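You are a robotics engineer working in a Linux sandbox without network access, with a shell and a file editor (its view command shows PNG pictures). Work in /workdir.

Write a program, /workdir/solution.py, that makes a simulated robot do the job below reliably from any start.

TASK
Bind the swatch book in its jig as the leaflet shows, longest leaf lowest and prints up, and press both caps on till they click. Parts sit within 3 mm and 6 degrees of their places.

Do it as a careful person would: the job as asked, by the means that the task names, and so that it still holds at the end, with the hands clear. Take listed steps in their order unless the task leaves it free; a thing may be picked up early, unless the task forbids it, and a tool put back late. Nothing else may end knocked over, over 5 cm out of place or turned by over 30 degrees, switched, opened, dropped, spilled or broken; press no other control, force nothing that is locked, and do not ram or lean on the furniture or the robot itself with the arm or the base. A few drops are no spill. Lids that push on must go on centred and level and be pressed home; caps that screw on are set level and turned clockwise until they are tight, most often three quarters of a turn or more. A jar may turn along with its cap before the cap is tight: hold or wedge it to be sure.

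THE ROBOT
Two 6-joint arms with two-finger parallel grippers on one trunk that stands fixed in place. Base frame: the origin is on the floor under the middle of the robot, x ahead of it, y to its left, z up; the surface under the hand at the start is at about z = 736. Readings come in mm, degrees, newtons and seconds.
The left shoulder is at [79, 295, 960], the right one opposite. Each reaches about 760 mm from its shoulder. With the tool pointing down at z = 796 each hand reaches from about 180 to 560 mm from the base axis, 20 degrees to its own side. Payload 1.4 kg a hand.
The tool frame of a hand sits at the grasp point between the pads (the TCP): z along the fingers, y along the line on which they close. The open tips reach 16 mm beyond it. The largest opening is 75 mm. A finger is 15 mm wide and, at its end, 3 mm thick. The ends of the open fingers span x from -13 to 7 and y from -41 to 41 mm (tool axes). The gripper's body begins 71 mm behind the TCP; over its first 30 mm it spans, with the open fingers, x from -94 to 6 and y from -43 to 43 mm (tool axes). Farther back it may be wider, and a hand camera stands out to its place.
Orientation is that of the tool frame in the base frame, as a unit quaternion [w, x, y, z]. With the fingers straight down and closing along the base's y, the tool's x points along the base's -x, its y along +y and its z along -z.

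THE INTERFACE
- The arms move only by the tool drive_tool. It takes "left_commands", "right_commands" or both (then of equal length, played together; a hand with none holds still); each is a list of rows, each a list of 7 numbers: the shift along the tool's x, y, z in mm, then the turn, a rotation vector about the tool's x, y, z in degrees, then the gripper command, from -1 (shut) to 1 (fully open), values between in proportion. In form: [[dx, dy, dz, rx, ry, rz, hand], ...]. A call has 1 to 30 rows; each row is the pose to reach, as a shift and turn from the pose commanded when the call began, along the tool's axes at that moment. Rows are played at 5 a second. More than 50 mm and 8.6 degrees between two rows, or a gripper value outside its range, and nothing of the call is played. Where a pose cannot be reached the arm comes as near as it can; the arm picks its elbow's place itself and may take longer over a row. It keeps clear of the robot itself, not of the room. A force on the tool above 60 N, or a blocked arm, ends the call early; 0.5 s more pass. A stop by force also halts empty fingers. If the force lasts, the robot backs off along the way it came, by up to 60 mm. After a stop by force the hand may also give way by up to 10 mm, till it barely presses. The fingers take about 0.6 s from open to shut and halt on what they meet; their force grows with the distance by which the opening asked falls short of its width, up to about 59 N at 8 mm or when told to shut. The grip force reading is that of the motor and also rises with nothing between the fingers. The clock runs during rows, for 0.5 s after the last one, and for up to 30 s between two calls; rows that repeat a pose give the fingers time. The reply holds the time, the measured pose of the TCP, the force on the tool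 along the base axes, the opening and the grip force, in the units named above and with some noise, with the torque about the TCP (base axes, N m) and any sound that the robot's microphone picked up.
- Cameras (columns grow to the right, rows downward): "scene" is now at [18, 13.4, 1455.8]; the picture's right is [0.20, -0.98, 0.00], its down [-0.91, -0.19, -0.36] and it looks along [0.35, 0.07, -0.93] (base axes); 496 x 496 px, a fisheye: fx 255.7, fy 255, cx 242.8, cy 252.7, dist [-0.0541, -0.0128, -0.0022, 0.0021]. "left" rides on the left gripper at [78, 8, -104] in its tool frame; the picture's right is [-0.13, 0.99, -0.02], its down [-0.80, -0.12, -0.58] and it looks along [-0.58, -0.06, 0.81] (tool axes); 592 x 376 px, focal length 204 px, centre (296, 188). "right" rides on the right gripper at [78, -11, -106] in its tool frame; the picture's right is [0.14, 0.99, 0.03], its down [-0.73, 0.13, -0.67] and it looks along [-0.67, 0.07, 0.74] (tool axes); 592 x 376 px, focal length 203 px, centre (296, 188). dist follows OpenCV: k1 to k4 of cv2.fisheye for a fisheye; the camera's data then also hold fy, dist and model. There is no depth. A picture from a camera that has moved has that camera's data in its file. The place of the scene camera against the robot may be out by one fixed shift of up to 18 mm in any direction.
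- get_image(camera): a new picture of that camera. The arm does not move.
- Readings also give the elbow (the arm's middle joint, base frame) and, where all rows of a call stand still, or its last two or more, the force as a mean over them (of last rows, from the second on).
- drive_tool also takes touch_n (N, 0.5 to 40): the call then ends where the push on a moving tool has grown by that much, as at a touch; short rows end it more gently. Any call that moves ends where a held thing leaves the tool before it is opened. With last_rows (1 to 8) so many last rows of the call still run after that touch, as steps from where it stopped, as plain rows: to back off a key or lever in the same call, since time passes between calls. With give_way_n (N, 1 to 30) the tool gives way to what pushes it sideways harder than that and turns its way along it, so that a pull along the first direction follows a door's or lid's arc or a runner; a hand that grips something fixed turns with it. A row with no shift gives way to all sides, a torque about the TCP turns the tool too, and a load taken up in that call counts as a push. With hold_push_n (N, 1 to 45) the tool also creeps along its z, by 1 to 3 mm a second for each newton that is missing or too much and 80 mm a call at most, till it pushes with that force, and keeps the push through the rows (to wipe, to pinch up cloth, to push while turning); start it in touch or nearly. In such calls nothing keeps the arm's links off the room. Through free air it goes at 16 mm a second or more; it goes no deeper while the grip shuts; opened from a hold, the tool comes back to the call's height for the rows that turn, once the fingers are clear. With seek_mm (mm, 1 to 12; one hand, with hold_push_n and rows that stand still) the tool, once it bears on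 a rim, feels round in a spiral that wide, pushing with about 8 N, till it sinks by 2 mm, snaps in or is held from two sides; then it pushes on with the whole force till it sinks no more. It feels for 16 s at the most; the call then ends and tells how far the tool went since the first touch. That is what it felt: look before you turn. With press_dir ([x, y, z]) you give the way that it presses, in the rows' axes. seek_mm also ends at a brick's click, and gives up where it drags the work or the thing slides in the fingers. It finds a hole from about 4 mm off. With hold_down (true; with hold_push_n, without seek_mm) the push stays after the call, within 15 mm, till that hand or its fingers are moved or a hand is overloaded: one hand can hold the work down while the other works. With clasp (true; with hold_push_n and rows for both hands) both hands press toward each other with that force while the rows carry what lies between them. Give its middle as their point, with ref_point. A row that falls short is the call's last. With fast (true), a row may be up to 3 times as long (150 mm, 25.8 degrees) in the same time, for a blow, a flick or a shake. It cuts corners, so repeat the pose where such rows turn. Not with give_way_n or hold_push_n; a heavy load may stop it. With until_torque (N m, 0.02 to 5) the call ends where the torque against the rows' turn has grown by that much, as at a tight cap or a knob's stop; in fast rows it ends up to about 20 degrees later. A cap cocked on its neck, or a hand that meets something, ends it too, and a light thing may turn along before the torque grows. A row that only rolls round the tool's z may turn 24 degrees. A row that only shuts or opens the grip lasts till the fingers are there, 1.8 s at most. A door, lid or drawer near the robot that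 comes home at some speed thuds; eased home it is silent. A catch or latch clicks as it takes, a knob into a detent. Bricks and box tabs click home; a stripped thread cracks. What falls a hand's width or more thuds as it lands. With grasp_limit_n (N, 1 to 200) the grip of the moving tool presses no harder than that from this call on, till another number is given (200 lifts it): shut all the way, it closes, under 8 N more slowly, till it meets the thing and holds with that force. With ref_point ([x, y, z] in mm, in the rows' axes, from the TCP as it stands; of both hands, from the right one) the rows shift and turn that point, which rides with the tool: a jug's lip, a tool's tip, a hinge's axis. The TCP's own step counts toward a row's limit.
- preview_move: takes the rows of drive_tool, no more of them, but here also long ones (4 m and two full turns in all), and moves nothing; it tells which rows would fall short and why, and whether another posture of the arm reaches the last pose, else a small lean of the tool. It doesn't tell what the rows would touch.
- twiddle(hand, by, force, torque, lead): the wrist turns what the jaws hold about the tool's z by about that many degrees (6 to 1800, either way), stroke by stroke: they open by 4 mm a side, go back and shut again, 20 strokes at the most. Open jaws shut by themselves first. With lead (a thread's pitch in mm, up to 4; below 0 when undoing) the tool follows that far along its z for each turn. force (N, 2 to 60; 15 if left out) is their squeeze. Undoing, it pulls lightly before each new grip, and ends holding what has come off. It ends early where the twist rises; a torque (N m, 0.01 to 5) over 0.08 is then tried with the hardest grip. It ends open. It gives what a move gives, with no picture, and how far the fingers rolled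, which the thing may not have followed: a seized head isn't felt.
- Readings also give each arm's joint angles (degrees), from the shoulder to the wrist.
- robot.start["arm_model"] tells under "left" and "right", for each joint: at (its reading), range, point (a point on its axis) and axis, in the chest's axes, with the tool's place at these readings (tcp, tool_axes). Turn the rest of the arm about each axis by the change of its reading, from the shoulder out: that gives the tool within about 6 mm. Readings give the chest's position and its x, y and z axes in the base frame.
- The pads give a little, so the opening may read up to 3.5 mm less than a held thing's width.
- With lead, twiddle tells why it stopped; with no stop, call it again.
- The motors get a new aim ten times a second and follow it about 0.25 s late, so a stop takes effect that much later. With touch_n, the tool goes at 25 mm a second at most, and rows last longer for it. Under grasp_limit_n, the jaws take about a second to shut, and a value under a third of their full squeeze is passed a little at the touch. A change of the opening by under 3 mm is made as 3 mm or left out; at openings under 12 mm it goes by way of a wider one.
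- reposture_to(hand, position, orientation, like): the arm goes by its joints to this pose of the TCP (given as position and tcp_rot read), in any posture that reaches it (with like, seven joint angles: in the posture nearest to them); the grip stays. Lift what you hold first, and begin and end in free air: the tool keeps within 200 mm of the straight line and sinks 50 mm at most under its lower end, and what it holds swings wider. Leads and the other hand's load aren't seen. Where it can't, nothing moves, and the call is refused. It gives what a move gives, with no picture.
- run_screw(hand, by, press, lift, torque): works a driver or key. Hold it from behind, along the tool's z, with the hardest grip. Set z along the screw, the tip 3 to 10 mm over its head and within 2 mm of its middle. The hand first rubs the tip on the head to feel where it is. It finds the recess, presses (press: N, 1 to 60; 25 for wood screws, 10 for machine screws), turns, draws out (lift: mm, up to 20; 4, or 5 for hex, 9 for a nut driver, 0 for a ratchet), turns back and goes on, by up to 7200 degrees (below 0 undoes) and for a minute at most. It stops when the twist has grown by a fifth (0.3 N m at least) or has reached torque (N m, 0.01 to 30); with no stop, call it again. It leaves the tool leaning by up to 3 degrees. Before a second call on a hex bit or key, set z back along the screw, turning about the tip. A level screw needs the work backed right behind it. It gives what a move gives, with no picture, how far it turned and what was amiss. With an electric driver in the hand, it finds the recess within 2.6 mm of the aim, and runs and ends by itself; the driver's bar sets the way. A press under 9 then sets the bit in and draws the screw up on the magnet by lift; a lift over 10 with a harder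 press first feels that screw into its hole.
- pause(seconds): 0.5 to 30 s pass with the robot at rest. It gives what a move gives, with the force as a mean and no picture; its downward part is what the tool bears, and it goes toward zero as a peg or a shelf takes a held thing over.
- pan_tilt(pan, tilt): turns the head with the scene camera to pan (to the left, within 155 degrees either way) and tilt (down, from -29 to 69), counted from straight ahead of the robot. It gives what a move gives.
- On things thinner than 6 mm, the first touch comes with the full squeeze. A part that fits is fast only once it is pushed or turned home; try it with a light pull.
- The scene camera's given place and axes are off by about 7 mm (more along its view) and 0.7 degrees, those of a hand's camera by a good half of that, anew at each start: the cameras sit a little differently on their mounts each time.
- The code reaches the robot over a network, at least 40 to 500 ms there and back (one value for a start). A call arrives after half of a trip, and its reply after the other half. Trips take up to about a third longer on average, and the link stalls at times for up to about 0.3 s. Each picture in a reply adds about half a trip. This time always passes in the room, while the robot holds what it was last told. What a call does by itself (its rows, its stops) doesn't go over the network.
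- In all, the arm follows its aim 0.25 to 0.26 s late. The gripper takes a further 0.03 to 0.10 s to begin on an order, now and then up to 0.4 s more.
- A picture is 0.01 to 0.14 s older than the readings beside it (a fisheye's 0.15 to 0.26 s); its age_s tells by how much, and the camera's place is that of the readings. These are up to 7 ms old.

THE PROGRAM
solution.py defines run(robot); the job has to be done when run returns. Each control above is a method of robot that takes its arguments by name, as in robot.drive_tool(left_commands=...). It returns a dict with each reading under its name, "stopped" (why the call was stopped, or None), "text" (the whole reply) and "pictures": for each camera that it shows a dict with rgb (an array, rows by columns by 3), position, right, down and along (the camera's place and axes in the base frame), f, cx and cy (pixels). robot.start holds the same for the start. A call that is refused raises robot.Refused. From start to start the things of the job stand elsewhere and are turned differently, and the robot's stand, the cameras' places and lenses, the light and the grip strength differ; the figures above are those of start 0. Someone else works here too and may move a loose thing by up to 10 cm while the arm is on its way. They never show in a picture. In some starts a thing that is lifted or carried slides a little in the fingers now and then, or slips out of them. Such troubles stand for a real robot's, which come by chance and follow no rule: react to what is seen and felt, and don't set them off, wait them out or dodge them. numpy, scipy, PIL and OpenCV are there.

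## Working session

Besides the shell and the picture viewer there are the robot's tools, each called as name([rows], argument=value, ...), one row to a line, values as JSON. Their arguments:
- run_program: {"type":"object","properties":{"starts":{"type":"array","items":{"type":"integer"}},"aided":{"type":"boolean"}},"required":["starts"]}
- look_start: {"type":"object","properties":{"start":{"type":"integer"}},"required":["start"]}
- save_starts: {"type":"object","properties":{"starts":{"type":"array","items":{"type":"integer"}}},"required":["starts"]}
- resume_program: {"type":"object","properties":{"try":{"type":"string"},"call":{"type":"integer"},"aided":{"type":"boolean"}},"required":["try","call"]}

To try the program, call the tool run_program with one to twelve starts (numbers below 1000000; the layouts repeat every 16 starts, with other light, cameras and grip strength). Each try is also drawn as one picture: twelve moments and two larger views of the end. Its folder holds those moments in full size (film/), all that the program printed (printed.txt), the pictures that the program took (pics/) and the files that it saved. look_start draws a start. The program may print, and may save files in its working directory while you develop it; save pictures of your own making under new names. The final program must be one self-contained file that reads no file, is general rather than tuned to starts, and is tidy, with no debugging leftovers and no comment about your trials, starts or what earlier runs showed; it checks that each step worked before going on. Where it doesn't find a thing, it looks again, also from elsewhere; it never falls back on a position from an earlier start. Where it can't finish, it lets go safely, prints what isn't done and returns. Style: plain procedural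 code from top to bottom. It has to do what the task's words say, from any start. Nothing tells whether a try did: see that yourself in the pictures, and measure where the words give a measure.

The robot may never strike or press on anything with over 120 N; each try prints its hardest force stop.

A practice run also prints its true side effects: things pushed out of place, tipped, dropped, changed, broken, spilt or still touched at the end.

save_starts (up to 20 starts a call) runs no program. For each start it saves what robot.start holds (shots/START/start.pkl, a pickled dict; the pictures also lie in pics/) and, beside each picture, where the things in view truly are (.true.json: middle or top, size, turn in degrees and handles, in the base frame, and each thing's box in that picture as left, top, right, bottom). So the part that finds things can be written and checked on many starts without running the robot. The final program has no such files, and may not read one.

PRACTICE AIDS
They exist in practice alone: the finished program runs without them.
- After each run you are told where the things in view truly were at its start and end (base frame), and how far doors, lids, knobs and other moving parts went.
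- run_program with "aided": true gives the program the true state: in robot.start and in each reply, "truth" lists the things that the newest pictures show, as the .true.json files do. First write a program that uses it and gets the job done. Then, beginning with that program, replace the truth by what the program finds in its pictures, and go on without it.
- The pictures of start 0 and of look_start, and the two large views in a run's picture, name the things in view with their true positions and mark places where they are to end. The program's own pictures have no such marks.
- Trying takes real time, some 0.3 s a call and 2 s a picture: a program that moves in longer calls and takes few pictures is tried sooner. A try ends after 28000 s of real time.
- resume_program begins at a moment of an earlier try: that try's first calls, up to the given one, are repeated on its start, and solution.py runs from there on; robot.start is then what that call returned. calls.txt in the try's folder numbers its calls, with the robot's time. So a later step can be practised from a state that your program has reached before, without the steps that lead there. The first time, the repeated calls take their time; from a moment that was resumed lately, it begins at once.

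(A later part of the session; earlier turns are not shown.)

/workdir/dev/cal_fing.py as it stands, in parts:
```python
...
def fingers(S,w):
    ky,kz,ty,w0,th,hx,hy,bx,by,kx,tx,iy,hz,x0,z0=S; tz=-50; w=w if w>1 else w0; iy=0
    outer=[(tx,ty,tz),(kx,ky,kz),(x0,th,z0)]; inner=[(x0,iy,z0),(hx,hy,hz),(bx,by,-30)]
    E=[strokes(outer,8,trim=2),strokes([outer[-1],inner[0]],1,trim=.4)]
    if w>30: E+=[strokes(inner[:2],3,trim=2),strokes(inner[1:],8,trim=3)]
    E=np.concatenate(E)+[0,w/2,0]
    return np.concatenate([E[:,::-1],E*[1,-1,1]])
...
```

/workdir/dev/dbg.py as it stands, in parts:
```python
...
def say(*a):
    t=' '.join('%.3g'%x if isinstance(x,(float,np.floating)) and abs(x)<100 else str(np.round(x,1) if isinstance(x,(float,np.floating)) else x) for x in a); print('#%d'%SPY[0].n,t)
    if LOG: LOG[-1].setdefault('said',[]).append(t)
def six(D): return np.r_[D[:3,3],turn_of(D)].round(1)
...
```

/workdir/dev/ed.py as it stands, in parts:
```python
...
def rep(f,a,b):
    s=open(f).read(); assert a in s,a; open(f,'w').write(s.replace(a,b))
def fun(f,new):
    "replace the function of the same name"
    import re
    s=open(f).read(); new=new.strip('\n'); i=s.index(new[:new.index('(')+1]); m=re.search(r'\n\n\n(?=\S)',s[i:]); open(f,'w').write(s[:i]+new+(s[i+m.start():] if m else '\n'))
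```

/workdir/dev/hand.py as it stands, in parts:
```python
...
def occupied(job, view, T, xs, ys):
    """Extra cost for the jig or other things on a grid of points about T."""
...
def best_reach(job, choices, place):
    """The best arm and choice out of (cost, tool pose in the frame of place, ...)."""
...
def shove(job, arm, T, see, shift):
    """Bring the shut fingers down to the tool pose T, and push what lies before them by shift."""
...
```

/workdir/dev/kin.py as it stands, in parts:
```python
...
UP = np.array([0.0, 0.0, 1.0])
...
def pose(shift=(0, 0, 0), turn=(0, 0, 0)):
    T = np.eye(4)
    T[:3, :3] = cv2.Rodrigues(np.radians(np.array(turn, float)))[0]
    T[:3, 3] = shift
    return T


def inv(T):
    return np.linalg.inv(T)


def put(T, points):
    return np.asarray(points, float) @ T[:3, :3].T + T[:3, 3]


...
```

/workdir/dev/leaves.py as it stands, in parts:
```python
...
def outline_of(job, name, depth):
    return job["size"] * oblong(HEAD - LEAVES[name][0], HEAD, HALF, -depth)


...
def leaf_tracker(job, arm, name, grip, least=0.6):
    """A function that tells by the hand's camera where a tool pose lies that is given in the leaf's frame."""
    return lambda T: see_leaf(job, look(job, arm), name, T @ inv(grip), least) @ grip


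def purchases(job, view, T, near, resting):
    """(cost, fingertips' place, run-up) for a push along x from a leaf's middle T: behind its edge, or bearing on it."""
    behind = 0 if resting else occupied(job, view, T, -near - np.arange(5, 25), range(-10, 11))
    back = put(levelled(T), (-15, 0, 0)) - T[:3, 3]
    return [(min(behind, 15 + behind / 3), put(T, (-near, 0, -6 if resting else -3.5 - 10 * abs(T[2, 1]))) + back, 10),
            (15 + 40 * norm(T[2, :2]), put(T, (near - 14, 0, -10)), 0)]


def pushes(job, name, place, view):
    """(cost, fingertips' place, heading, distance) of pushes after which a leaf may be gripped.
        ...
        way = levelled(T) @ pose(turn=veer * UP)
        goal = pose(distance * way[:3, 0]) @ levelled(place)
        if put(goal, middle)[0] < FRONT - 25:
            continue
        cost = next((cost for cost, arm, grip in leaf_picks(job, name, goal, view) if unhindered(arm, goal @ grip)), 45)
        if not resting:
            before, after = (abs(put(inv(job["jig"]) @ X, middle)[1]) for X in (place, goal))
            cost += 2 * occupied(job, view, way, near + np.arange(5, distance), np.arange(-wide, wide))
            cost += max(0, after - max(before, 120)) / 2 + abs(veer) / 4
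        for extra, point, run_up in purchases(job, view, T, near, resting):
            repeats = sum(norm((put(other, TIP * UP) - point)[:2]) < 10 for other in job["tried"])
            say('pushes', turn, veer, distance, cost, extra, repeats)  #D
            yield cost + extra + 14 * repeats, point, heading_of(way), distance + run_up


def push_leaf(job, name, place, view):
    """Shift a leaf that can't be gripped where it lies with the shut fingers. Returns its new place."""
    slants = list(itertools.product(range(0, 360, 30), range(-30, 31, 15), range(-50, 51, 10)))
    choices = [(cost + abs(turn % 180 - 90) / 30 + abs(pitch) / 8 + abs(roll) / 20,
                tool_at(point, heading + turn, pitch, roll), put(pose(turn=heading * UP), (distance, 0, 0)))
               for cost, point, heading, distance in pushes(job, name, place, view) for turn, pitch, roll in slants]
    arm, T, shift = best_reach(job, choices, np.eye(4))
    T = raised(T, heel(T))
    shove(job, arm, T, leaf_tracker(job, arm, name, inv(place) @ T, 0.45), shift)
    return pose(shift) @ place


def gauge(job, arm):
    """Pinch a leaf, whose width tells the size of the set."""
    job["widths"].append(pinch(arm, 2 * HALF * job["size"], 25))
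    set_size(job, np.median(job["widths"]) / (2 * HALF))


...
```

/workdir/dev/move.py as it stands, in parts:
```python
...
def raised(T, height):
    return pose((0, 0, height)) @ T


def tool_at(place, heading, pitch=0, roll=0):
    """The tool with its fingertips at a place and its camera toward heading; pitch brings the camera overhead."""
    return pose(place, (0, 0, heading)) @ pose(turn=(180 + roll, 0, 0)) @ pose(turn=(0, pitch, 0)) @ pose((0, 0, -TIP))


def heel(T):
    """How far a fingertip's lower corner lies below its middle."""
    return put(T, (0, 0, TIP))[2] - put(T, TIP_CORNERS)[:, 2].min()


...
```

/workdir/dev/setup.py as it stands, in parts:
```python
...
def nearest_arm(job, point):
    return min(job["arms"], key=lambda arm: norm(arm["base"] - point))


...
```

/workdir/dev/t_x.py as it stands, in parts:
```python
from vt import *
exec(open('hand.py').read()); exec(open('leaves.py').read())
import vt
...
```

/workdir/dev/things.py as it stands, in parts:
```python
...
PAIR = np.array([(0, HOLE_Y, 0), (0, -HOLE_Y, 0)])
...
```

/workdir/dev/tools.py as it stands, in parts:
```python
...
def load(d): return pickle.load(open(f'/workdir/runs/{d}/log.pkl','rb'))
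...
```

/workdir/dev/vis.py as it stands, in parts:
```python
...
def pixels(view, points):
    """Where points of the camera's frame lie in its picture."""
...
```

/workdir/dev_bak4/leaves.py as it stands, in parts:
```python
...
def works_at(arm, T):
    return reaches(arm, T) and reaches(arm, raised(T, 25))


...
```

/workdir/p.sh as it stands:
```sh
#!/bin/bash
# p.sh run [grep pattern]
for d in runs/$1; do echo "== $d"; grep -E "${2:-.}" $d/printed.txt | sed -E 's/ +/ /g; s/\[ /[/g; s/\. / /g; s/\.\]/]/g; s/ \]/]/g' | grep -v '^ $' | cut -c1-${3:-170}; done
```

```bash
cd /workdir/dev && rm -rf bak11 && mkdir bak11 && cp *.py bak11/ && cat ed.py && cat > /tmp/e.py <<'P'
from ed import *
rep('leaves.py','''    """(cost, fingertips' place, run-up) for a push along x from a leaf's middle T: behind its edge, or bearing on it."""''','''    """(cost, fingertips' place, run-up) for a push along x from a leaf's middle T: behind its edge, or on top of it."""''')
rep('leaves.py','''            cost += max(0, after - max(before, 120)) / 2 + abs(veer) / 4
''','''            cost += max(0, after - max(before, 120)) / 2
        if veer:
            cost += 6 + 2 * occupied(job, view, T, np.arange(-near, near), np.sign(veer) * (wide + np.arange(5, 20)))
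''')
P
PYTHONPATH=$PYTHONPATH:. python3 /tmp/e.py; grep -n 'BOARD_X.*=' things.py; grep -n -A12 'def leaf_near' things.py; grep -n -B1 -A22 'def spot_leaf' things.py
```

```text
def sub(f,a,b,new):
    s=open(f).read(); i=s.index(a); k=s.index(b,i+1) if b else len(s); open(f,'w').write(s[:i]+new+s[k:])
def rep(f,a,b):
    s=open(f).read(); assert a in s,a; open(f,'w').write(s.replace(a,b))
def fun(f,new):
    "replace the function of the same name"
    import re
    s=open(f).read(); new=new.strip('\n'); i=s.index(new[:new.index('(')+1]); m=re.search(r'\n\n\n(?=\S)',s[i:]); open(f,'w').write(s[:i]+new+(s[i+m.start():] if m else '\n'))
120:BOARD_X, BOARD_Y, BOARD_THICK, SCREW = 133.4, 45.5, 6.0, (126.5, 29.85, 0.5)
85:def leaf_near(view, name, size, guess, held=False):
86-    """Like fit_leaf, searching no farther from the guess than it has to. In the fingers a leaf hardly tilts."""
87-    seen, quality = None, -9
88-    for reach, tilts, enough in (0, (0,), 0.85), (10, (0,), 0.5 if held else 0.7), (16, (0, 7, -7, 15, -15), 0):
89-        other, better = fit_leaf(view, name, size, guess, reach, tilts, 0.3 if held else 1.0)
90-        if better > quality + 0.06:
91-            seen, quality = other, better
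92-        if quality > enough:
93-            break
94-    view["leaf"] = name, seen, size  #D
95-    view["q"] = quality  #D
96-    return seen, quality
97-
98-
99:def spot_leaf(view, name, size, near, radius):
100-    """Pose (base frame) and fit of a leaf whose middle lies within radius of a place: flat, tilted or propped up."""
101-    (x, y, z), (length, colour) = near, LEAVES[name]
102-    about = pose((-size * (length if colour else length - 2 * HEAD), 0, 0), (0, 0, 180))
103-    middle = np.array([size * (HEAD - length / 2), 0, 0])
104-    seen, quality = None, -9
105-    for rise, pitches, tilts, enough in ((0, [0], [0], 0.88), (0, [0], [0, 7, -7, 15, -15, 25, -25], 0.8),
106-                                        (20, [0, 12, -12, 24, -24, 36, -36], [0, 7, -7], 0)):
107-        T = match(view, leaf_boxes(name, size), z + rise, (x - radius, x + radius), (y - radius, y + radius),
108-                  range(0, 360, 4), 2.0)[0][1]
109-        guesses = [X @ pose(middle, (0, pitch, 0)) @ pose(-middle) for X in (T, T @ about) for pitch in pitches]
110-        other, better = max((fit_leaf(view, name, size, inv(view["pose"]) @ guess, 16, tilts) for guess in guesses),
111-                            key=lambda fit: fit[1])
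112-        if better > quality + 0.06:
113-            seen, quality = other, better
114-        if quality > enough:
115-            break
116-    return view["pose"] @ seen, quality
117-
118-
119-# The jig's frame lies in the middle of its board's upper face, x toward the posts.
120-BOARD_X, BOARD_Y, BOARD_THICK, SCREW = 133.4, 45.5, 6.0, (126.5, 29.85, 0.5)
121-END = np.array([(BOARD_X, SCREW[1], 0), (BOARD_X, -SCREW[1], 0)])
```

```bash
cd /workdir/dev && cat > /tmp/e.py <<'P'
from ed import *
rep('leaves.py','def push_leaf(job','''def out_of_sight(arm, T, points):
    """The share of the points that lie outside the picture of the hand's camera, with the tool at T."""
    uv = pixels(arm["lens"], put(inv(T @ arm["mount"]), points))
    return (abs(uv / [arm["lens"]["cx"], arm["lens"]["cy"]] - 1) > 0.95).any(1).mean()


def push_leaf(job''')
fun('leaves.py','''
def push_leaf(job, name, place, view):
    """Shift a leaf that can't be gripped where it lies with the shut fingers. Returns its new place."""
    arm, marks, choices = nearest_arm(job, place[:3, 3]), put(place, np.r_[outline_of(job, name, 0), PAIR]), []
    for cost, point, heading, distance in pushes(job, name, place, view):
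        shift = put(pose(turn=heading * UP), (distance, 0, 0))
        for turn, pitch, roll in itertools.product(range(0, 360, 30), range(-30, 31, 15), range(-50, 51, 10)):
            T = tool_at(point, heading + turn, pitch, roll)
            extra = abs(turn % 180 - 90) / 30 + abs(pitch) / 8 + abs(roll) / 20
            extra += 12 * out_of_sight(arm, raised(T, 22), marks) + 30 * (not works_at(arm, pose(shift) @ T))
            choices.append((cost + extra, T, shift))
    arm, T, shift = best_reach(job, choices, np.eye(4))
    T = raised(T, heel(T))
    say('push', six(T), shift, out_of_sight(arm, raised(T, 22), marks), works_at(arm, pose(shift) @ T))  #D
    shove(job, arm, T, leaf_tracker(job, arm, name, inv(place) @ T, 0.45), shift)
    return pose(shift) @ place
''')
P
PYTHONPATH=$PYTHONPATH:. python3 /tmp/e.py; grep -n '^PAIR' things.py; cd ..; cat resume.sh; ./resume.sh 063_start3010 'zigzag leaf'; grep -n 'CHECKPOINT zig' runs/063_start3010/printed.txt; sed -n 519,523p runs/063_start3010/calls.txt | cut -c1-100
```

```text
8:PAIR = np.array([(0, HOLE_Y, 0), (0, -HOLE_Y, 0)])
#!/bin/bash
# resume.sh RUN KEY : debug build that goes on from a checkpoint of that run
cd /workdir/dev; python3 - "$@" <<'P'
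import sys,pickle,base64,re
run,key=sys.argv[1:3]; D=pickle.load(open(f'/workdir/runs/{run}/log.pkl','rb')); key=[k for k in D['ckpt'] if str(k).startswith(key)][0]
s=open('job.py').read()
a=s.index('        calibrate(job'); b=s.index('        for name in LEAVES')
s=s[:a]+f'''        import base64; old=pickle.loads(base64.b64decode({base64.b64encode(D['ckpt'][key])!r}))
        for arm,o in zip(job["arms"],old.pop("arms")): o.pop("heard",0); o.pop("lens"); arm.update(o)
        old.pop("heard",0); job.update(old); JOB[:]=[job]
'''+('''        for arm in job["arms"]: read(arm,robot.start); arm.update(aim=arm["joints"],adrift=True,opening=max(20,arm["width"]),parked=False)
''' if len(sys.argv)>3 else '')+s[b:]
s=s.replace('for name in LEAVES:','for name in list(LEAVES)[job["leaves"]:]:').replace('for which in 0, 1:','for which in list(job["bare"]):')
s=s.replace('new_arm(robot, hand, job["heard"])','dict(robot=robot,hitches=[],heard=job["heard"])').replace('o.pop("lens"); ','')
open('job_resume.py','w').write(s)
print(re.findall(r'#(\d+) CHECKPOINT %s'%key,open(f'/workdir/runs/{run}/printed.txt').read()))
P
cd ..; ./build.sh setup hand leaves caps job_resume dbg
['521']
88:#521 CHECKPOINT zigzag leaf
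519 512.3 s drive_tool
520 515.5 s drive_tool
521 515.6 s get_image
522 522.3 s drive_tool
523 526.9 s drive_tool
```

resume_program(try="063_start3010", call=521, aided=true)

```text
start 3010: the program ran to its end; ended at 1266 s after 925 calls; force stops 0; side effects: none; picture: runs/064_start3010/film.png
truly, at the start (base frame, mm): floral swatch leaf middle [289.0, 464.0, 757.0], turned -73.0 degrees; striped swatch leaf middle [372.0, -198.0, 759.0], turned 75.0 degrees; spotted swatch leaf middle [375.0, 490.0, 754.0], turned -72.0 degrees; zigzag swatch leaf middle [202.0, 438.0, 750.0], turned -75.0 degrees; title cover middle [465.0, -223.0, 759.0], turned 68.0 degrees; post cap middle [443.0, 72.0, 744.0], turned -15.0 degrees; post cap middle [281.0, 13.0, 744.0], turned 123.0 degrees; long leaf rest middle [346.0, 455.0, 746.0], turned -108.0 degrees; short leaf rest middle [417.0, -210.0, 747.0], turned -105.0 degrees; back cover middle [371.0, 123.0, 760.0], turned -83.0 degrees
truly, at the end (base frame, mm): floral swatch leaf middle [370.0, 126.0, 750.0], turned -83.0 degrees; striped swatch leaf middle [368.0, 143.0, 754.0], turned -83.0 degrees; spotted swatch leaf middle [366.0, 161.0, 758.0], turned -84.0 degrees; zigzag swatch leaf middle [364.0, 178.0, 762.0], turned -84.0 degrees; title cover middle [361.0, 196.0, 766.0], turned -85.0 degrees; post cap middle [374.0, 222.0, 776.0], turned -64.0 degrees; post cap middle [345.0, 219.0, 776.0], turned 153.0 degrees; long leaf rest middle [348.0, 456.0, 746.0], turned -110.0 degrees; short leaf rest middle [416.0, -210.0, 747.0], turned -105.0 degrees
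```

```bash
cd /workdir && ./p.sh '064_*' 'push |shove|SETBACK|found zig|REPLY|^[A-Z]' 150; ls -d runs/05[5-9]* runs/06[0-2]*; for d in runs/061* runs/062*; do echo $d; head -3 $d/printed.txt | cut -c1-150; head -2 $d/calls.txt; ls $d; tail -1 $d/calls.txt;  grep '^#' $d/printed.txt | tail -1| cut -c1-100; done
```

```text
== runs/064_start3010
#21 found zigzag leaf 0.938 [177.2 486.4 761 -14.7 -22 106]
#160 push [220.4 374 766.1 66.1 -149.1 -40] [-18.34 57.13 0] 0 True
#170 shove [1.3 2 -0.6 0.2 -0.4 -0.4] [-1.0, -1.1, 3.6] [-18.34 57.13 0]
#172 shoved 172 [4.8, -0.3, -2.9] [1.7 0.3 -1.8 0.5 -0.1 -0.2]
#181 found zigzag leaf 1 [147.3 500 747.5 0.1 -0.3 123.1]
#288 found zigzag leaf 0.983 [315.8 -42.9 739.4 0 0.9 54.1]
#534 found zigzag leaf 1 [258.7 144 746.6 -0.8 0.7 96.9]
#846 REPLY ['heard: snap']
#910 REPLY ['heard: snap']
The book is bound, and both caps have clicked.
runs/055_start2031
runs/056_start2031
runs/057_start2039
runs/058_start2036
runs/059_start2036
runs/060_start2024
runs/061_start2024
runs/062_start2039
runs/061_start2024
#0 CHECKPOINT title cover
#10 scene title cover [(0.96, array([445., -17.])), (0.53, array([ 608., -495.])), (0.53, array([ 537., -467.])), (0.51, array([ 508., -207.])), (0.5,
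#13 found title cover 0.706 [441.9 -16.2 758.9 -21.7 -27.9  84.7]
1 1.5 s pan_tilt
2 8.5 s drive_tool
calls.txt
film
film.png
log.pkl
pics
printed.txt
solution.py
765 2616.7 s get_image
#129 askew [0.48 0.13 0.5 ] -0.0138
runs/062_start2039
#0 CHECKPOINT zigzag leaf
#10 scene zigzag leaf [(1.44, array([381.,  24.])), (1.04, array([384., -89.])), (0.81, array([406.,  24.])), (0.77, array([375.,  49.])), (0.71, arra
#12 REGAIN right False [ 0.31  1.21 -1.26  0.75  0.74  1.84]
1 1.2 s pan_tilt
2 6.8 s drive_tool
calls.txt
film
film.png
log.pkl
pics
printed.txt
solution.py
630 1302.6 s get_image
#286 askew [0.16 0.   0.1 ] 0.216
```

```bash
cd /workdir && cat dev/caps.py
```

```text
# ---------------------------------------------------------------- the caps

CAP_GRIP = 6.0  # the fingertips' height above a cap's mouth
CAP_SLIDE = 7.0  # a cap slides this far onto its post before it has to be pressed


def post(job, which):
    """A post's tip, in the jig's frame."""
    return tips(job) @ pose(job["size"] * PAIR[which])


def cap_seat(job, which):
    """Where a cap sits on a post, in the jig's frame."""
    return raised(post(job, which), -job["size"] * CAP_SLIDE)


def by_first_cap(job, T, margin):
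    return 0 not in job["bare"] and norm((T - job["jig"] @ post(job, 0))[:2, 3]) < margin


def hide_cap(view, T, body):
    hide(view["clear"], pixels(view, put(T, silhouette(T, body)[:, 0])))


def cap_guesses(job, last):
    if last is not None:
        yield last
    found = match(survey(job), CAP_BOXES, job["table"] + 8, (FRONT, 820), (-580, 580), [0], 2, 10)
    found = cheapest((doubt(job, T[:3, 3], 700) + 0.3 * by_first_cap(job, T, 40) - score, T)
                     for score, T in found if score > 0.25)[:5]
    say('scene caps', [(round(float(-cost), 2), T[:2, 3].round()) for cost, T in found])  #D
    yield from (T for _, T in found)


def find_cap(job, last):
    """Pose of a loose cap, and the view that shows it. Notes the cap's tumble."""
    for guess in cap_guesses(job, last):
        arm = nearest_arm(job, guess[:3, 3])
        view = look_down(job, arm, guess[:3, 3], 180 + bearing(arm, guess[:3, 3]), 70, 10, 5)
        if by_first_cap(job, guess, 70):
            arm["jig"] = job["jig"]
            hide_cap(view, see_jig(job, arm, view)["jig"] @ cap_seat(job, 0), cap_body(job["size"], 0))
        place, job["tumble"], quality = spot_cap(view, job["size"], (*guess[:2, 3], job["table"]), 40)
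        view["cap"] = inv(view["pose"]) @ place, job["size"], job["tumble"]  #D
        say('found cap', quality, six(place), job["tumble"], place[2, 3] - job["table"])  #D
        if quality > 0.7 and not by_first_cap(job, place, 10):
            return levelled(place), view
        job["searched"].append(guess[:3, 3])
    raise Setback("not found")


def cap_holds(arm, point, pitch):
    """The tool poses in reach that hold a cap standing at a point."""
    poses = [tool_at(point + CAP_GRIP * UP, heading, pitch) for heading in range(0, 360, 10)]
    return [T for T in poses if works_at(arm, T, 4)]


def obstruction(job, view, T):
    """The cost of what stands in the way of a grip on a cap. A slant can bring the camera down low, too."""
    under_camera = occupied(job, view, T @ pose(TIP * UP), range(15, 170, 5), range(-30, 31, 10))
    return crowding(job, view, T, CAP_R) + under_camera * max(0, -T[2, 0] - 0.3)


def cap_spots(job):
    return bare_spots(job, oblong(-2 * CAP_R, 2 * CAP_R, 2 * CAP_R), [0])[:20]


def awkwardness(job, T, pitch):
    """The cost of setting a cap with the tool at T. The fingers' sloping backs must not come down on the first cap."""
    turn = heading_of(inv(job["jig"]) @ T)
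    return abs(pitch - 15) / 5 + abs(turn - 60) / 90 + pitch * (0 not in job["bare"] and abs(turn + 90) < 70)


def plan_cap(job, which, place, view):
    """(arm, tool pose at the cap, tool pose where it is taken, whether that is the post or a spot for a new grip)."""
    tip, picks, binding = (job["jig"] @ post(job, which))[:3, 3], [], []
    for arm, pitch in itertools.product(job["arms"], range(-35, 31, 5)):
        holds = cheapest((obstruction(job, view, T) + strain(arm, T) / 2 + abs(joints_for(arm, T)[0][5]) / 100
                          + shunned(job, T), arm, pitch, T) for T in cap_holds(arm, place[:3, 3], pitch))
        picks += first(1, (hold for hold in holds if strain(arm, hold[3]) < 7 and unhindered(arm, hold[3])))
        binding += cheapest((awkwardness(job, T, pitch) + strain(arm, T), arm, pitch, T)
                            for T in cap_holds(arm, tip, pitch) if pitch >= 0)[:1]
    ways = [(cost + more, arm, T, goal, True) for cost, arm, pitch, T in picks for more, other, same, goal in binding
            if other is arm and same == pitch]
    for best, binder, binding_pitch, _ in cheapest(binding)[:1]:
        if not picks or ways and cheapest(ways)[0][0] < best + 5:
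            break
        for extra, spot in cap_spots(job):
            onward = sorted(strain(binder, T) for T in cap_holds(binder, spot[:3, 3], binding_pitch))[3:4]
            ways += [(best + 4 + cost + extra + more + abs(pitch - 5) / 5 + norm(turn_of(inv(T) @ goal)) / 90,
                      arm, T, goal, False)
                     for more in onward for cost, arm, pitch, T in picks for goal in cap_holds(arm, spot[:3, 3], pitch)]
    return next((way[1:] for way in cheapest(ways) if unhindered(way[1], way[3])), None)


def see_cap(job, view, guess, spread, reach=0):
    guess = onto_spots(view, inv(view["pose"]) @ guess, -soft(view, "purple"), [8 * UP], (4, 14), (reach, reach))[0]
    seen, quality = fit_cap(view, cap_body(job["size"], job["tumble"]), guess, spread, (9, 5, 3))
    view["cap"] = seen, job["size"], job["tumble"]  #D
    view["q"] = quality  #D
    if quality < 0.12:
        say('cap quality', quality)  #D
        raise Setback("not where it was expected")
    return view["pose"] @ seen


def see_held_cap(job, arm):
    """A view in which the held cap is measured anew and then masked out."""
    view = look(job, arm)
    place = see_cap(job, view, tool(arm) @ arm["held"], (3, 1, 0.2, 0.5, 2, 0.01))
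    arm["held"] = inv(tool(arm)) @ place
    hide_cap(view, inv(view["pose"]) @ place, cap_body(job["size"], job["tumble"]))
    return view


def cap_tracker(job, arm, place, T):
    """A function that tells by the hand's camera where the tool pose T lies, which goes with the cap at place."""
    def see(target):
        cap = see_cap(job, look(job, arm), target @ inv(T) @ place, (6, 6, 3, 0.01, 0.01, 0.01), 14)
        return pose((cap - place)[:3, 3]) @ T

    return see


def draw_in(job, place):
    """Hook a cap that is too far out with the back of the shut fingers and draw it nearer. Returns its new place."""
    arm = nearest_arm(job, place[:3, 3])
    heading = bearing(arm, place[:3, 3])
    outward = put(pose(turn=(0, 0, heading)), (1, 0, 0))
    point = place[:3, 3] + 18 * outward + 3 * UP
    hooks = [leaned(arm, tool_at(point, heading + 85) @ pose((4, 0, 0)), point, lean) for lean in range(30, 66, 5)]
    T = next((T for T in hooks if reaches(arm, T, 10)), hooks[-1])
    if not reaches(arm, T, 1) or not reaches(arm, pose(-60 * outward) @ T):
        raise Setback("out of reach")
    shove(job, arm, T, cap_tracker(job, arm, place, T), -55 * outward)
    return pose(-50 * outward) @ place


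def take_cap(job, arm, place, T):
    see = cap_tracker(job, arm, place, T)
    grip_to(arm, 2 * CAP_R * job["size"] + 16)
    go(job, arm, raised(T, 35))
    job["tried"].append(T)
    cap = pose((close_in(arm, see(T), see, 2.3, 0) @ inv(T) @ place)[:3, 3], (0, 0, heading_of(T)))
    pinch(arm, 2 * CAP_R * job["size"], 30)
    lift(arm, inv(tool(arm)) @ cap)
    see_held_cap(job, arm)
    say('held cap', six(arm['held']))  #D


def right_cap(job, place, view):
    """Tip a cap that has fallen over by most of a quarter turn: set down, it falls the rest. Returns its new place.

    If the hand can't get at it at the slant that this takes, the cap only goes to a better spot."""
    choices = []
    for turn, pitch in itertools.product(range(0, 360, 10), range(-35, 36, 10)):
        toward_dome = np.cos(np.radians(turn)) if job["tumble"] == 90 else -np.sign(pitch)
        grip, tips_it = tool_at(CAP_GRIP * UP, turn, pitch), -pitch * toward_dome > 20
        cost = (35 - abs(pitch)) / 3 if tips_it else 12 + abs(pitch) / 5
        if abs(toward_dome) > 0.9:
            cost += 80 * (1 - abs(toward_dome)) + obstruction(job, view, place @ grip)
            choices.append((cost, grip, -35 * np.sign(pitch) if tips_it else pitch))
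    arm, grip, pitch = best_reach(job, choices, place)
    goals = cheapest((cost + strain(arm, T) + obstruction(job, view, T) + norm(turn_of(inv(place @ grip) @ T)) / 90, T)
                     for cost, spot in cap_spots(job) for T in cap_holds(arm, spot[:3, 3], pitch))
    goal = next((T for _, T in goals if unhindered(arm, T)), place @ grip)
    say('righting', arm['hand'], job["tumble"], six(grip), pitch, six(goal))  #D
    take_cap(job, arm, place, place @ grip)
    spot = goal @ arm["held"]
    put_down(job, arm, raised(spot, job["table"] - put(spot, cap_body(job["size"], job["tumble"]))[:, 2].min()))
    return pose(put(goal, TIP * UP))


def gauge_cap(job, arm, stand):
    """Stand the held cap on the book for a moment, which tells its distance from the camera better than its size."""
    arm["jig"] = job["jig"]
    go(job, arm, raised(arm["jig"] @ stand @ inv(arm["held"]), 25))
    see_jig(job, arm, see_held_cap(job, arm))
    move(arm, raised(arm["jig"] @ stand @ inv(arm["held"]), -8))
    normal, place = (see_jig(job, arm, see_held_cap(job, arm))["jig"] @ stand)[:3, 2:].T
    cap = inv(arm["mount"]) @ arm["held"]
    say('gauge', six(inv(arm["jig"] @ stand) @ tool(arm) @ arm["held"]), arm['force'])  #D
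    cap[:3, 3] *= (normal @ place) / (normal @ cap[:3, 3])
    arm["held"] = arm["mount"] @ cap
    move(arm, raised(tool(arm), 25))


def set_cap(job, arm, which, goal):
    turn = UP * (heading_of(goal) - heading_of(job["jig"] @ tips(job)))
    gauge_cap(job, arm, seat(job, "title cover") @ pose((-32, 0, 0), turn))
    lead_on(job, arm, pose(job["size"] * PAIR[which] - 0.5 * UP, turn), lambda: see_held_cap(job, arm))
    let_go(arm, 7)


def clicked(job):
    return job["heard"][-1:] in (["click"], ["snap"])


def sits_on_post(job, which):
    """Whether a cap sits on the post, if only cocked. Pressing it home may have shifted the book."""
    caps, reach = job["size"] * (PAIR[:which + 1] - PAIR[which] + 8 * UP), 25 * clicked(job)
    for view in views_of_posts(job):
        due, purple = view["jig"] @ cap_seat(job, which), soft(view, "purple")
        guess = onto_spots(view, due, -purple, caps, (4, 14), (reach, reach))[0]
        seen, quality = fit_cap(view, cap_body(job["size"], 0), guess, (4, 4, 2, 0.5, 0.5, 0.01), (12, 6, 3))
        view["cap"] = seen, job["size"]  #D
        say('on post', quality, six(inv(due) @ seen))  #D
        if quality > 0.6 and norm((seen - guess)[:3, 3]) < 8:
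            shift_book(job, *(job["book"] + inv(view["jig"]) @ (seen - due))[:2, 3])
            return True
    return sample(purple, pixels(view, put(due, [ring(0, 0, CAP_SLIDE, 3)]))).mean() > 0.7


def bear_down(arm, start, force):
    """Bear straight down with the fingertips: each joint is commanded as far from start as its torque takes."""
    J = slopes(arm, arm["joints"] + arm["error"], point_of(arm))
    play(arm, np.linspace(arm["aim"], start + np.degrees(np.degrees(-J[2]) * force / STIFFNESS), 4)[1:], 2)


def press_cap(job, which):
    """Press on top of the cap that sits on a post with the shut fingertips, harder and harder till it clicks."""
    top = job["size"] * CAP_TOP * UP
    choices = [(abs(roll) / 2 + abs(turn - 60) / 60, tool_at(top, turn, 0, roll) @ pose((1.5, 0, 0)))
               for turn, roll in itertools.product(range(-180, 180, 10), range(-20, 21, 5))]
    arm, touch = best_reach(job, choices, job["jig"] @ cap_seat(job, which))
    grip_to(arm, 0)
    visit_jig(job, arm, raised(job["jig"] @ cap_seat(job, which) @ touch, 25))
    place = levelled(arm["jig"] @ cap_seat(job, which))
    see = cap_tracker(job, arm, place, place @ touch)
    T = line_up(arm, place @ touch, see, HOVER, 0.7)
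    dip(arm, T, 1)
    say(' touch', six(inv(see(T)) @ tool(arm)), arm['force'], arm['hand'], six(T))  #D
    start = arm["joints"]
    try:
        for force in 8, 14, 20, 26, 32, 38, 48, 58, 70:
            bear_down(arm, start, force)
            say(' press', force, arm['force'], six(inv(T) @ tool(arm)))  #D
            if clicked(job) or arm["force"][2] > 52:
                break
        say(' pressed', six(inv(see(raised(T, above(arm, T)))) @ tool(arm)))  #D
        bear_down(arm, start, 0)
    finally:
        move(arm, raised(tool(arm), 40))


def cap_post(job, which):
    """Step by step: right a cap, draw it in or pass it on as needed, set it on the post, press it, and see it there."""
    place, job["tried"], job["searched"] = None, [], []
    job["heard"].clear()
    for _ in range(18):
        try:
            place, target = free_hands(job, place), job["jig"] @ post(job, which)
            if place is not None and norm((place - target)[:2, 3]) < 30 and sits_on_post(job, which):
                if clicked(job):
                    job["bare"].remove(which)
                    return
                press_cap(job, which)
                continue
            place, view = find_cap(job, place)
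            if job["tumble"]:
                place = right_cap(job, place, view)
                continue
            plan = plan_cap(job, which, place, view)
            if plan is None:
                place = draw_in(job, place)
                continue
            arm, T, goal, binds = plan
            say('plan', arm['hand'], six(T), six(goal), binds)  #D
            take_cap(job, arm, place, T)
            if binds:
                place = target
                set_cap(job, arm, which, goal)
            else:
                place = pose(put(goal, (0, 0, TIP)) - CAP_GRIP * UP, (0, 0, heading_of(goal)))
                put_down(job, arm, place)
        except Setback as setback:
            say('SETBACK', setback)  #D
            print(f"cap: {setback}")
    raise Setback("a cap could not be pressed on")
```

```bash
cd /workdir/dev && cat > /tmp/e.py <<'P'
import pickle
for r,t in (('061_start2024',765),('062_start2039',630)):
    d=pickle.load(open(f'/workdir/runs/{r}/log.pkl','rb')); print(r,t-d['log'][-1]['n'], list(d['ckpt']))
P
PYTHONPATH=$PYTHONPATH:. python3 /tmp/e.py; cd ..; grep -c 'adrift=True,opening' runs/061_start2024/solution.py runs/062_start2039/solution.py; ./resume.sh 061_start2024 'title'
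```

```text
061_start2024 625 ['title cover', 'square']
062_start2039 333 ['zigzag leaf', 'square']
runs/061_start2024/solution.py:1
runs/062_start2039/solution.py:1
['0']
```

resume_program(try="061_start2024", call=625, aided=true)

```text
start 2024: the program ran to its end; ended at 3409 s after 418 calls; force stops 0; side effects: book table sign was pushed out of place; picture: runs/065_start2024/film.png
truly, at the start (base frame, mm): floral swatch leaf middle [493.0, 255.0, 761.0], turned -102.0 degrees; striped swatch leaf middle [477.0, -331.0, 760.0], turned 72.0 degrees; spotted swatch leaf middle [577.0, 237.0, 761.0], turned -102.0 degrees; zigzag swatch leaf middle [409.0, 274.0, 761.0], turned -102.0 degrees; title cover middle [556.0, -381.0, 760.0], turned -131.0 degrees; post cap middle [582.0, -497.0, 745.0], turned -155.0 degrees; post cap middle [548.0, -194.0, 745.0], turned -3.0 degrees; back cover middle [471.0, -61.0, 760.0], turned -88.0 degrees; long leaf rest middle [493.0, 255.0, 748.0], turned -102.0 degrees; short leaf rest middle [519.0, -355.0, 748.0], turned -126.0 degrees
truly, at the end (base frame, mm): floral swatch leaf middle [471.0, -59.0, 751.0], turned -88.0 degrees; striped swatch leaf middle [471.0, -42.0, 755.0], turned -88.0 degrees; spotted swatch leaf middle [470.0, -25.0, 758.0], turned -88.0 degrees; zigzag swatch leaf middle [469.0, -9.0, 762.0], turned -88.0 degrees; title cover middle [469.0, 9.0, 766.0], turned -87.0 degrees; post cap middle [481.0, 33.0, 776.0], turned -95.0 degrees; post cap middle [454.0, 32.0, 776.0], turned 17.0 degrees; short leaf rest middle [509.0, -352.0, 748.0], turned -128.0 degrees; long leaf rest middle [493.0, 255.0, 748.0], turned -102.0 degrees
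```

```bash
cd /workdir; ./p.sh '065_*' 'push |shove|SETBACK|found title|REPLY|^[A-Z]' 150; ls -d runs/*2024*; grep -h 'side effects' runs/*2024*/*.txt | head
```

```text
== runs/065_start2024
#13 found title cover 0.711 [441.9 -16.3 757.4 -22.6 -27.3 84.3]
#13 push [477.5 -42.4 781.6 -117.4 126.9 -11.1] [-59.82 4.67 0] 0 True
#29 shove [2.1 1.3 2.1 -0.4 0.3 -0.2] [-0.2, -2.7, 2.3] [-59.82 4.67 0]
#31 shoved 31 [7.5, 5.8, -3.4] [0 0.6 1.3 -0.6 0.2 0]
#37 found title cover 0.913 [434.5 -17.8 758.6 -15.9 -24.4 87.3]
#37 push [428.2 -40 757.9 124.7 -129.8 -0] [-49.96 2.03 0] 0 True
#46 shove [-2.1 -4.2 -13.9 -0.5 -3.4 -0.4] [-7.4, -6.8, 8.7] [-49.96 2.03 0]
#48 shoved 48 [7.6, 6.8, -2.7] [4.3 -2 1.2 0.6 1.1 -0.2]
#54 found title cover 0.874 [433.6 -18.5 756.8 -16.4 -23.9 89.8]
#54 push [428.2 -41.2 756.6 156.3 -89.3 -0] [-50 -0.44 0] 0 True
#67 shove [-0.9 -5.7 -14.7 3 1.5 -0.1] [-7.6, -6.0, 8.9] [-50 -0.44 0]
#69 shoved 69 [6.8, 5.9, -2.8] [2.4 0.1 0.9 -0.2 0.6 -0.2]
#75 found title cover 0.914 [432.2 -19 755.3 -16.5 -24 91]
#75 push [471.2 -41 776.6 -123.8 120.1 -10.5] [-59.97 -1.82 0] 0 True
#85 shove [-0.7 -1.2 -1.1 -1.9 -0.2 -0.5] [-2.2, -3.2, 2.5] [-59.97 -1.82 0]
#87 shoved 87 [7.3, 5.4, -2.9] [1.7 2.9 1.7 -0.4 0.2 -0.3]
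#93 found title cover 0.957 [425.9 -20.2 753.3 -1.5 -3.4 91.2]
#93 push [414.9 -43.8 757.9 128.6 -126 -0] [-49.99 -1.02 0] 0 True
#102 shove [-1 -2.5 -9.9 -0.2 -0.9 -0.1] [-3.6, -4.1, 7.8] [-49.99 -1.02 0]
#104 shoved 104 [6.9, 5.1, -3.1] [3.1 -8 -1.2 1.7 0.8 -0]
#110 found title cover 0.978 [423.6 -19.9 752.6 -1.8 -2.6 91.9]
#110 push [426.3 -94.5 763.8 41.9 -175.1 -0] [-36.22 71.33 0] 0 True
#120 shove [1 -2 -2.4 -0.8 1.6 -0.4] [-1.3, -2.2, 3.3] [-36.22 71.33 0]
#122 shoved 122 [-9.4, -9.0, 2.6] [20 -9.4 1.3 2 4.3 -0.6]
#131 found title cover 1 [413.6 13 755.9 -1 -3.1 60.9]
#276 REPLY ['heard: snap']
#391 REPLY ['heard: snap']
The book is bound, and both caps have clicked.
runs/053_start2024
runs/054_start2024
runs/060_start2024
runs/061_start2024
runs/065_start2024
```

View /workdir/runs/065_start2024/film.png

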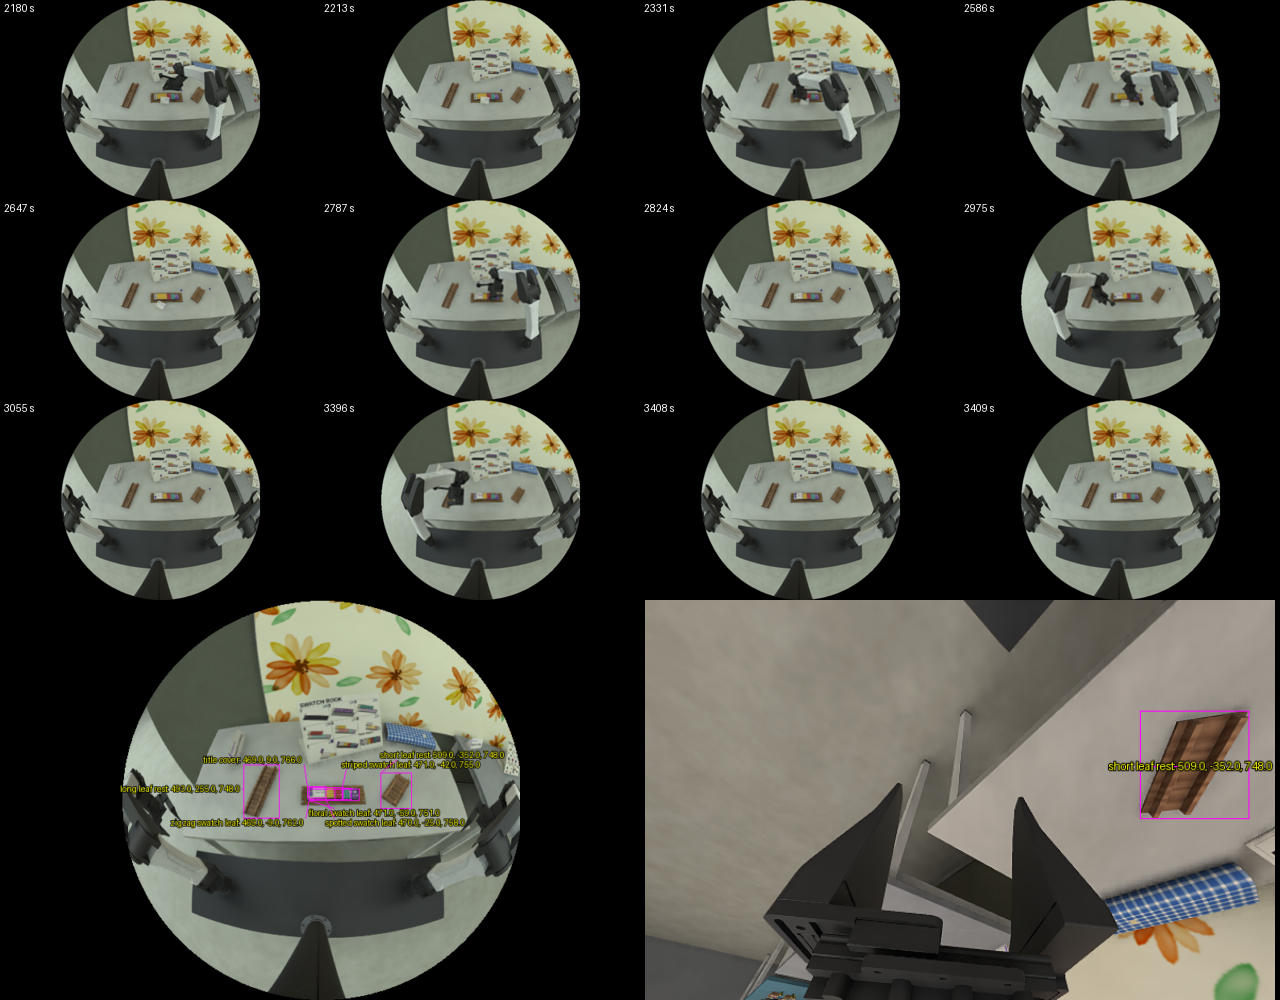

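```bash
cd /workdir && ./p.sh '065_*' '^#(13|37) pushes' 150 | paste - - - - | cut -c1-200; ./p.sh '061_*' 'shove |found title' 150
```

```text
== runs/065_start2024	#13 pushes 90 0 30 45 35 0	#13 pushes 90 0 30 45 36.3 0	#13 pushes 270 0 30 165.1 0 0
#13 pushes 270 0 30 165.1 36.3 0	#13 pushes 0 0 50 229.1 31.5 0	#13 pushes 0 0 50 229.1 36.3 0	#13 pushes 90 0 50 4.38 35 0
#13 pushes 90 0 50 4.38 36.3 0	#13 pushes 180 0 50 117.4 35 0	#13 pushes 180 0 50 117.4 36.3 0	#13 pushes 270 0 50 165.0 0 0
#13 pushes 270 0 50 165.0 36.3 0	#13 pushes 0 25 70 73.7 31.5 0	#13 pushes 0 25 70 73.7 36.3 0	#13 pushes 0 -25 70 379.8 31.5 0
#13 pushes 0 -25 70 379.8 36.3 0	#13 pushes 180 25 70 291.1 35 0	#13 pushes 180 25 70 291.1 36.3 0	#13 pushes 180 -25 70 58.7 35 0
#13 pushes 180 -25 70 58.7 36.3 0	#37 pushes 90 0 30 45 35.1 1	#37 pushes 90 0 30 45 32.7 0	#37 pushes 270 0 30 165.3 0 0
#37 pushes 270 0 30 165.3 32.7 0	#37 pushes 0 0 50 208.7 27.9 0	#37 pushes 0 0 50 208.7 32.7 0	#37 pushes 90 0 50 3.34 35.1 1
#37 pushes 90 0 50 3.34 32.7 0	#37 pushes 180 0 50 109.8 30.6 0	#37 pushes 180 0 50 109.8 32.7 0	#37 pushes 270 0 50 165.2 0 0
#37 pushes 270 0 50 165.2 32.7 0	#37 pushes 0 25 70 58.5 27.9 0	#37 pushes 0 25 70 58.5 32.7 0	#37 pushes 0 -25 70 377.8 27.9 0
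#37 pushes 0 -25 70 377.8 32.7 0	#37 pushes 180 25 70 290.8 30.6 0	#37 pushes 180 25 70 290.8 32.7 0	#37 pushes 180 -25 70 54.6 30.6 0
#37 pushes 180 -25 70 54.6 32.7 0			
== runs/061_start2024
#13 found title cover 0.706 [441.9 -16.2 758.9 -21.7 -27.9 84.7]
#26 shove [0.1 0.7 0.6 -3 -0.8 -1.7] [-1.1, -1.4, 2.4] [-59.83 4.57 0]
#34 found title cover 0.924 [425.8 -16.7 752.4 -6.4 -6.4 88.7]
#43 shove [-0.4 -1.3 -9.9 1.7 -0.5 0.1] [-2.6, -2.6, 6.8] [-49.99 1.02 0]
#51 found title cover 0.983 [423.6 -16.8 752.1 -6.5 -6.3 88.8]
#60 shove [2.5 -1.3 0.9 -0.4 0.8 0.1] [-0.1, -1.2, 2.7] [-32.54 73.08 0]
#71 found title cover 1 [412.4 14.3 755.8 -1 -3.2 59.1]
```

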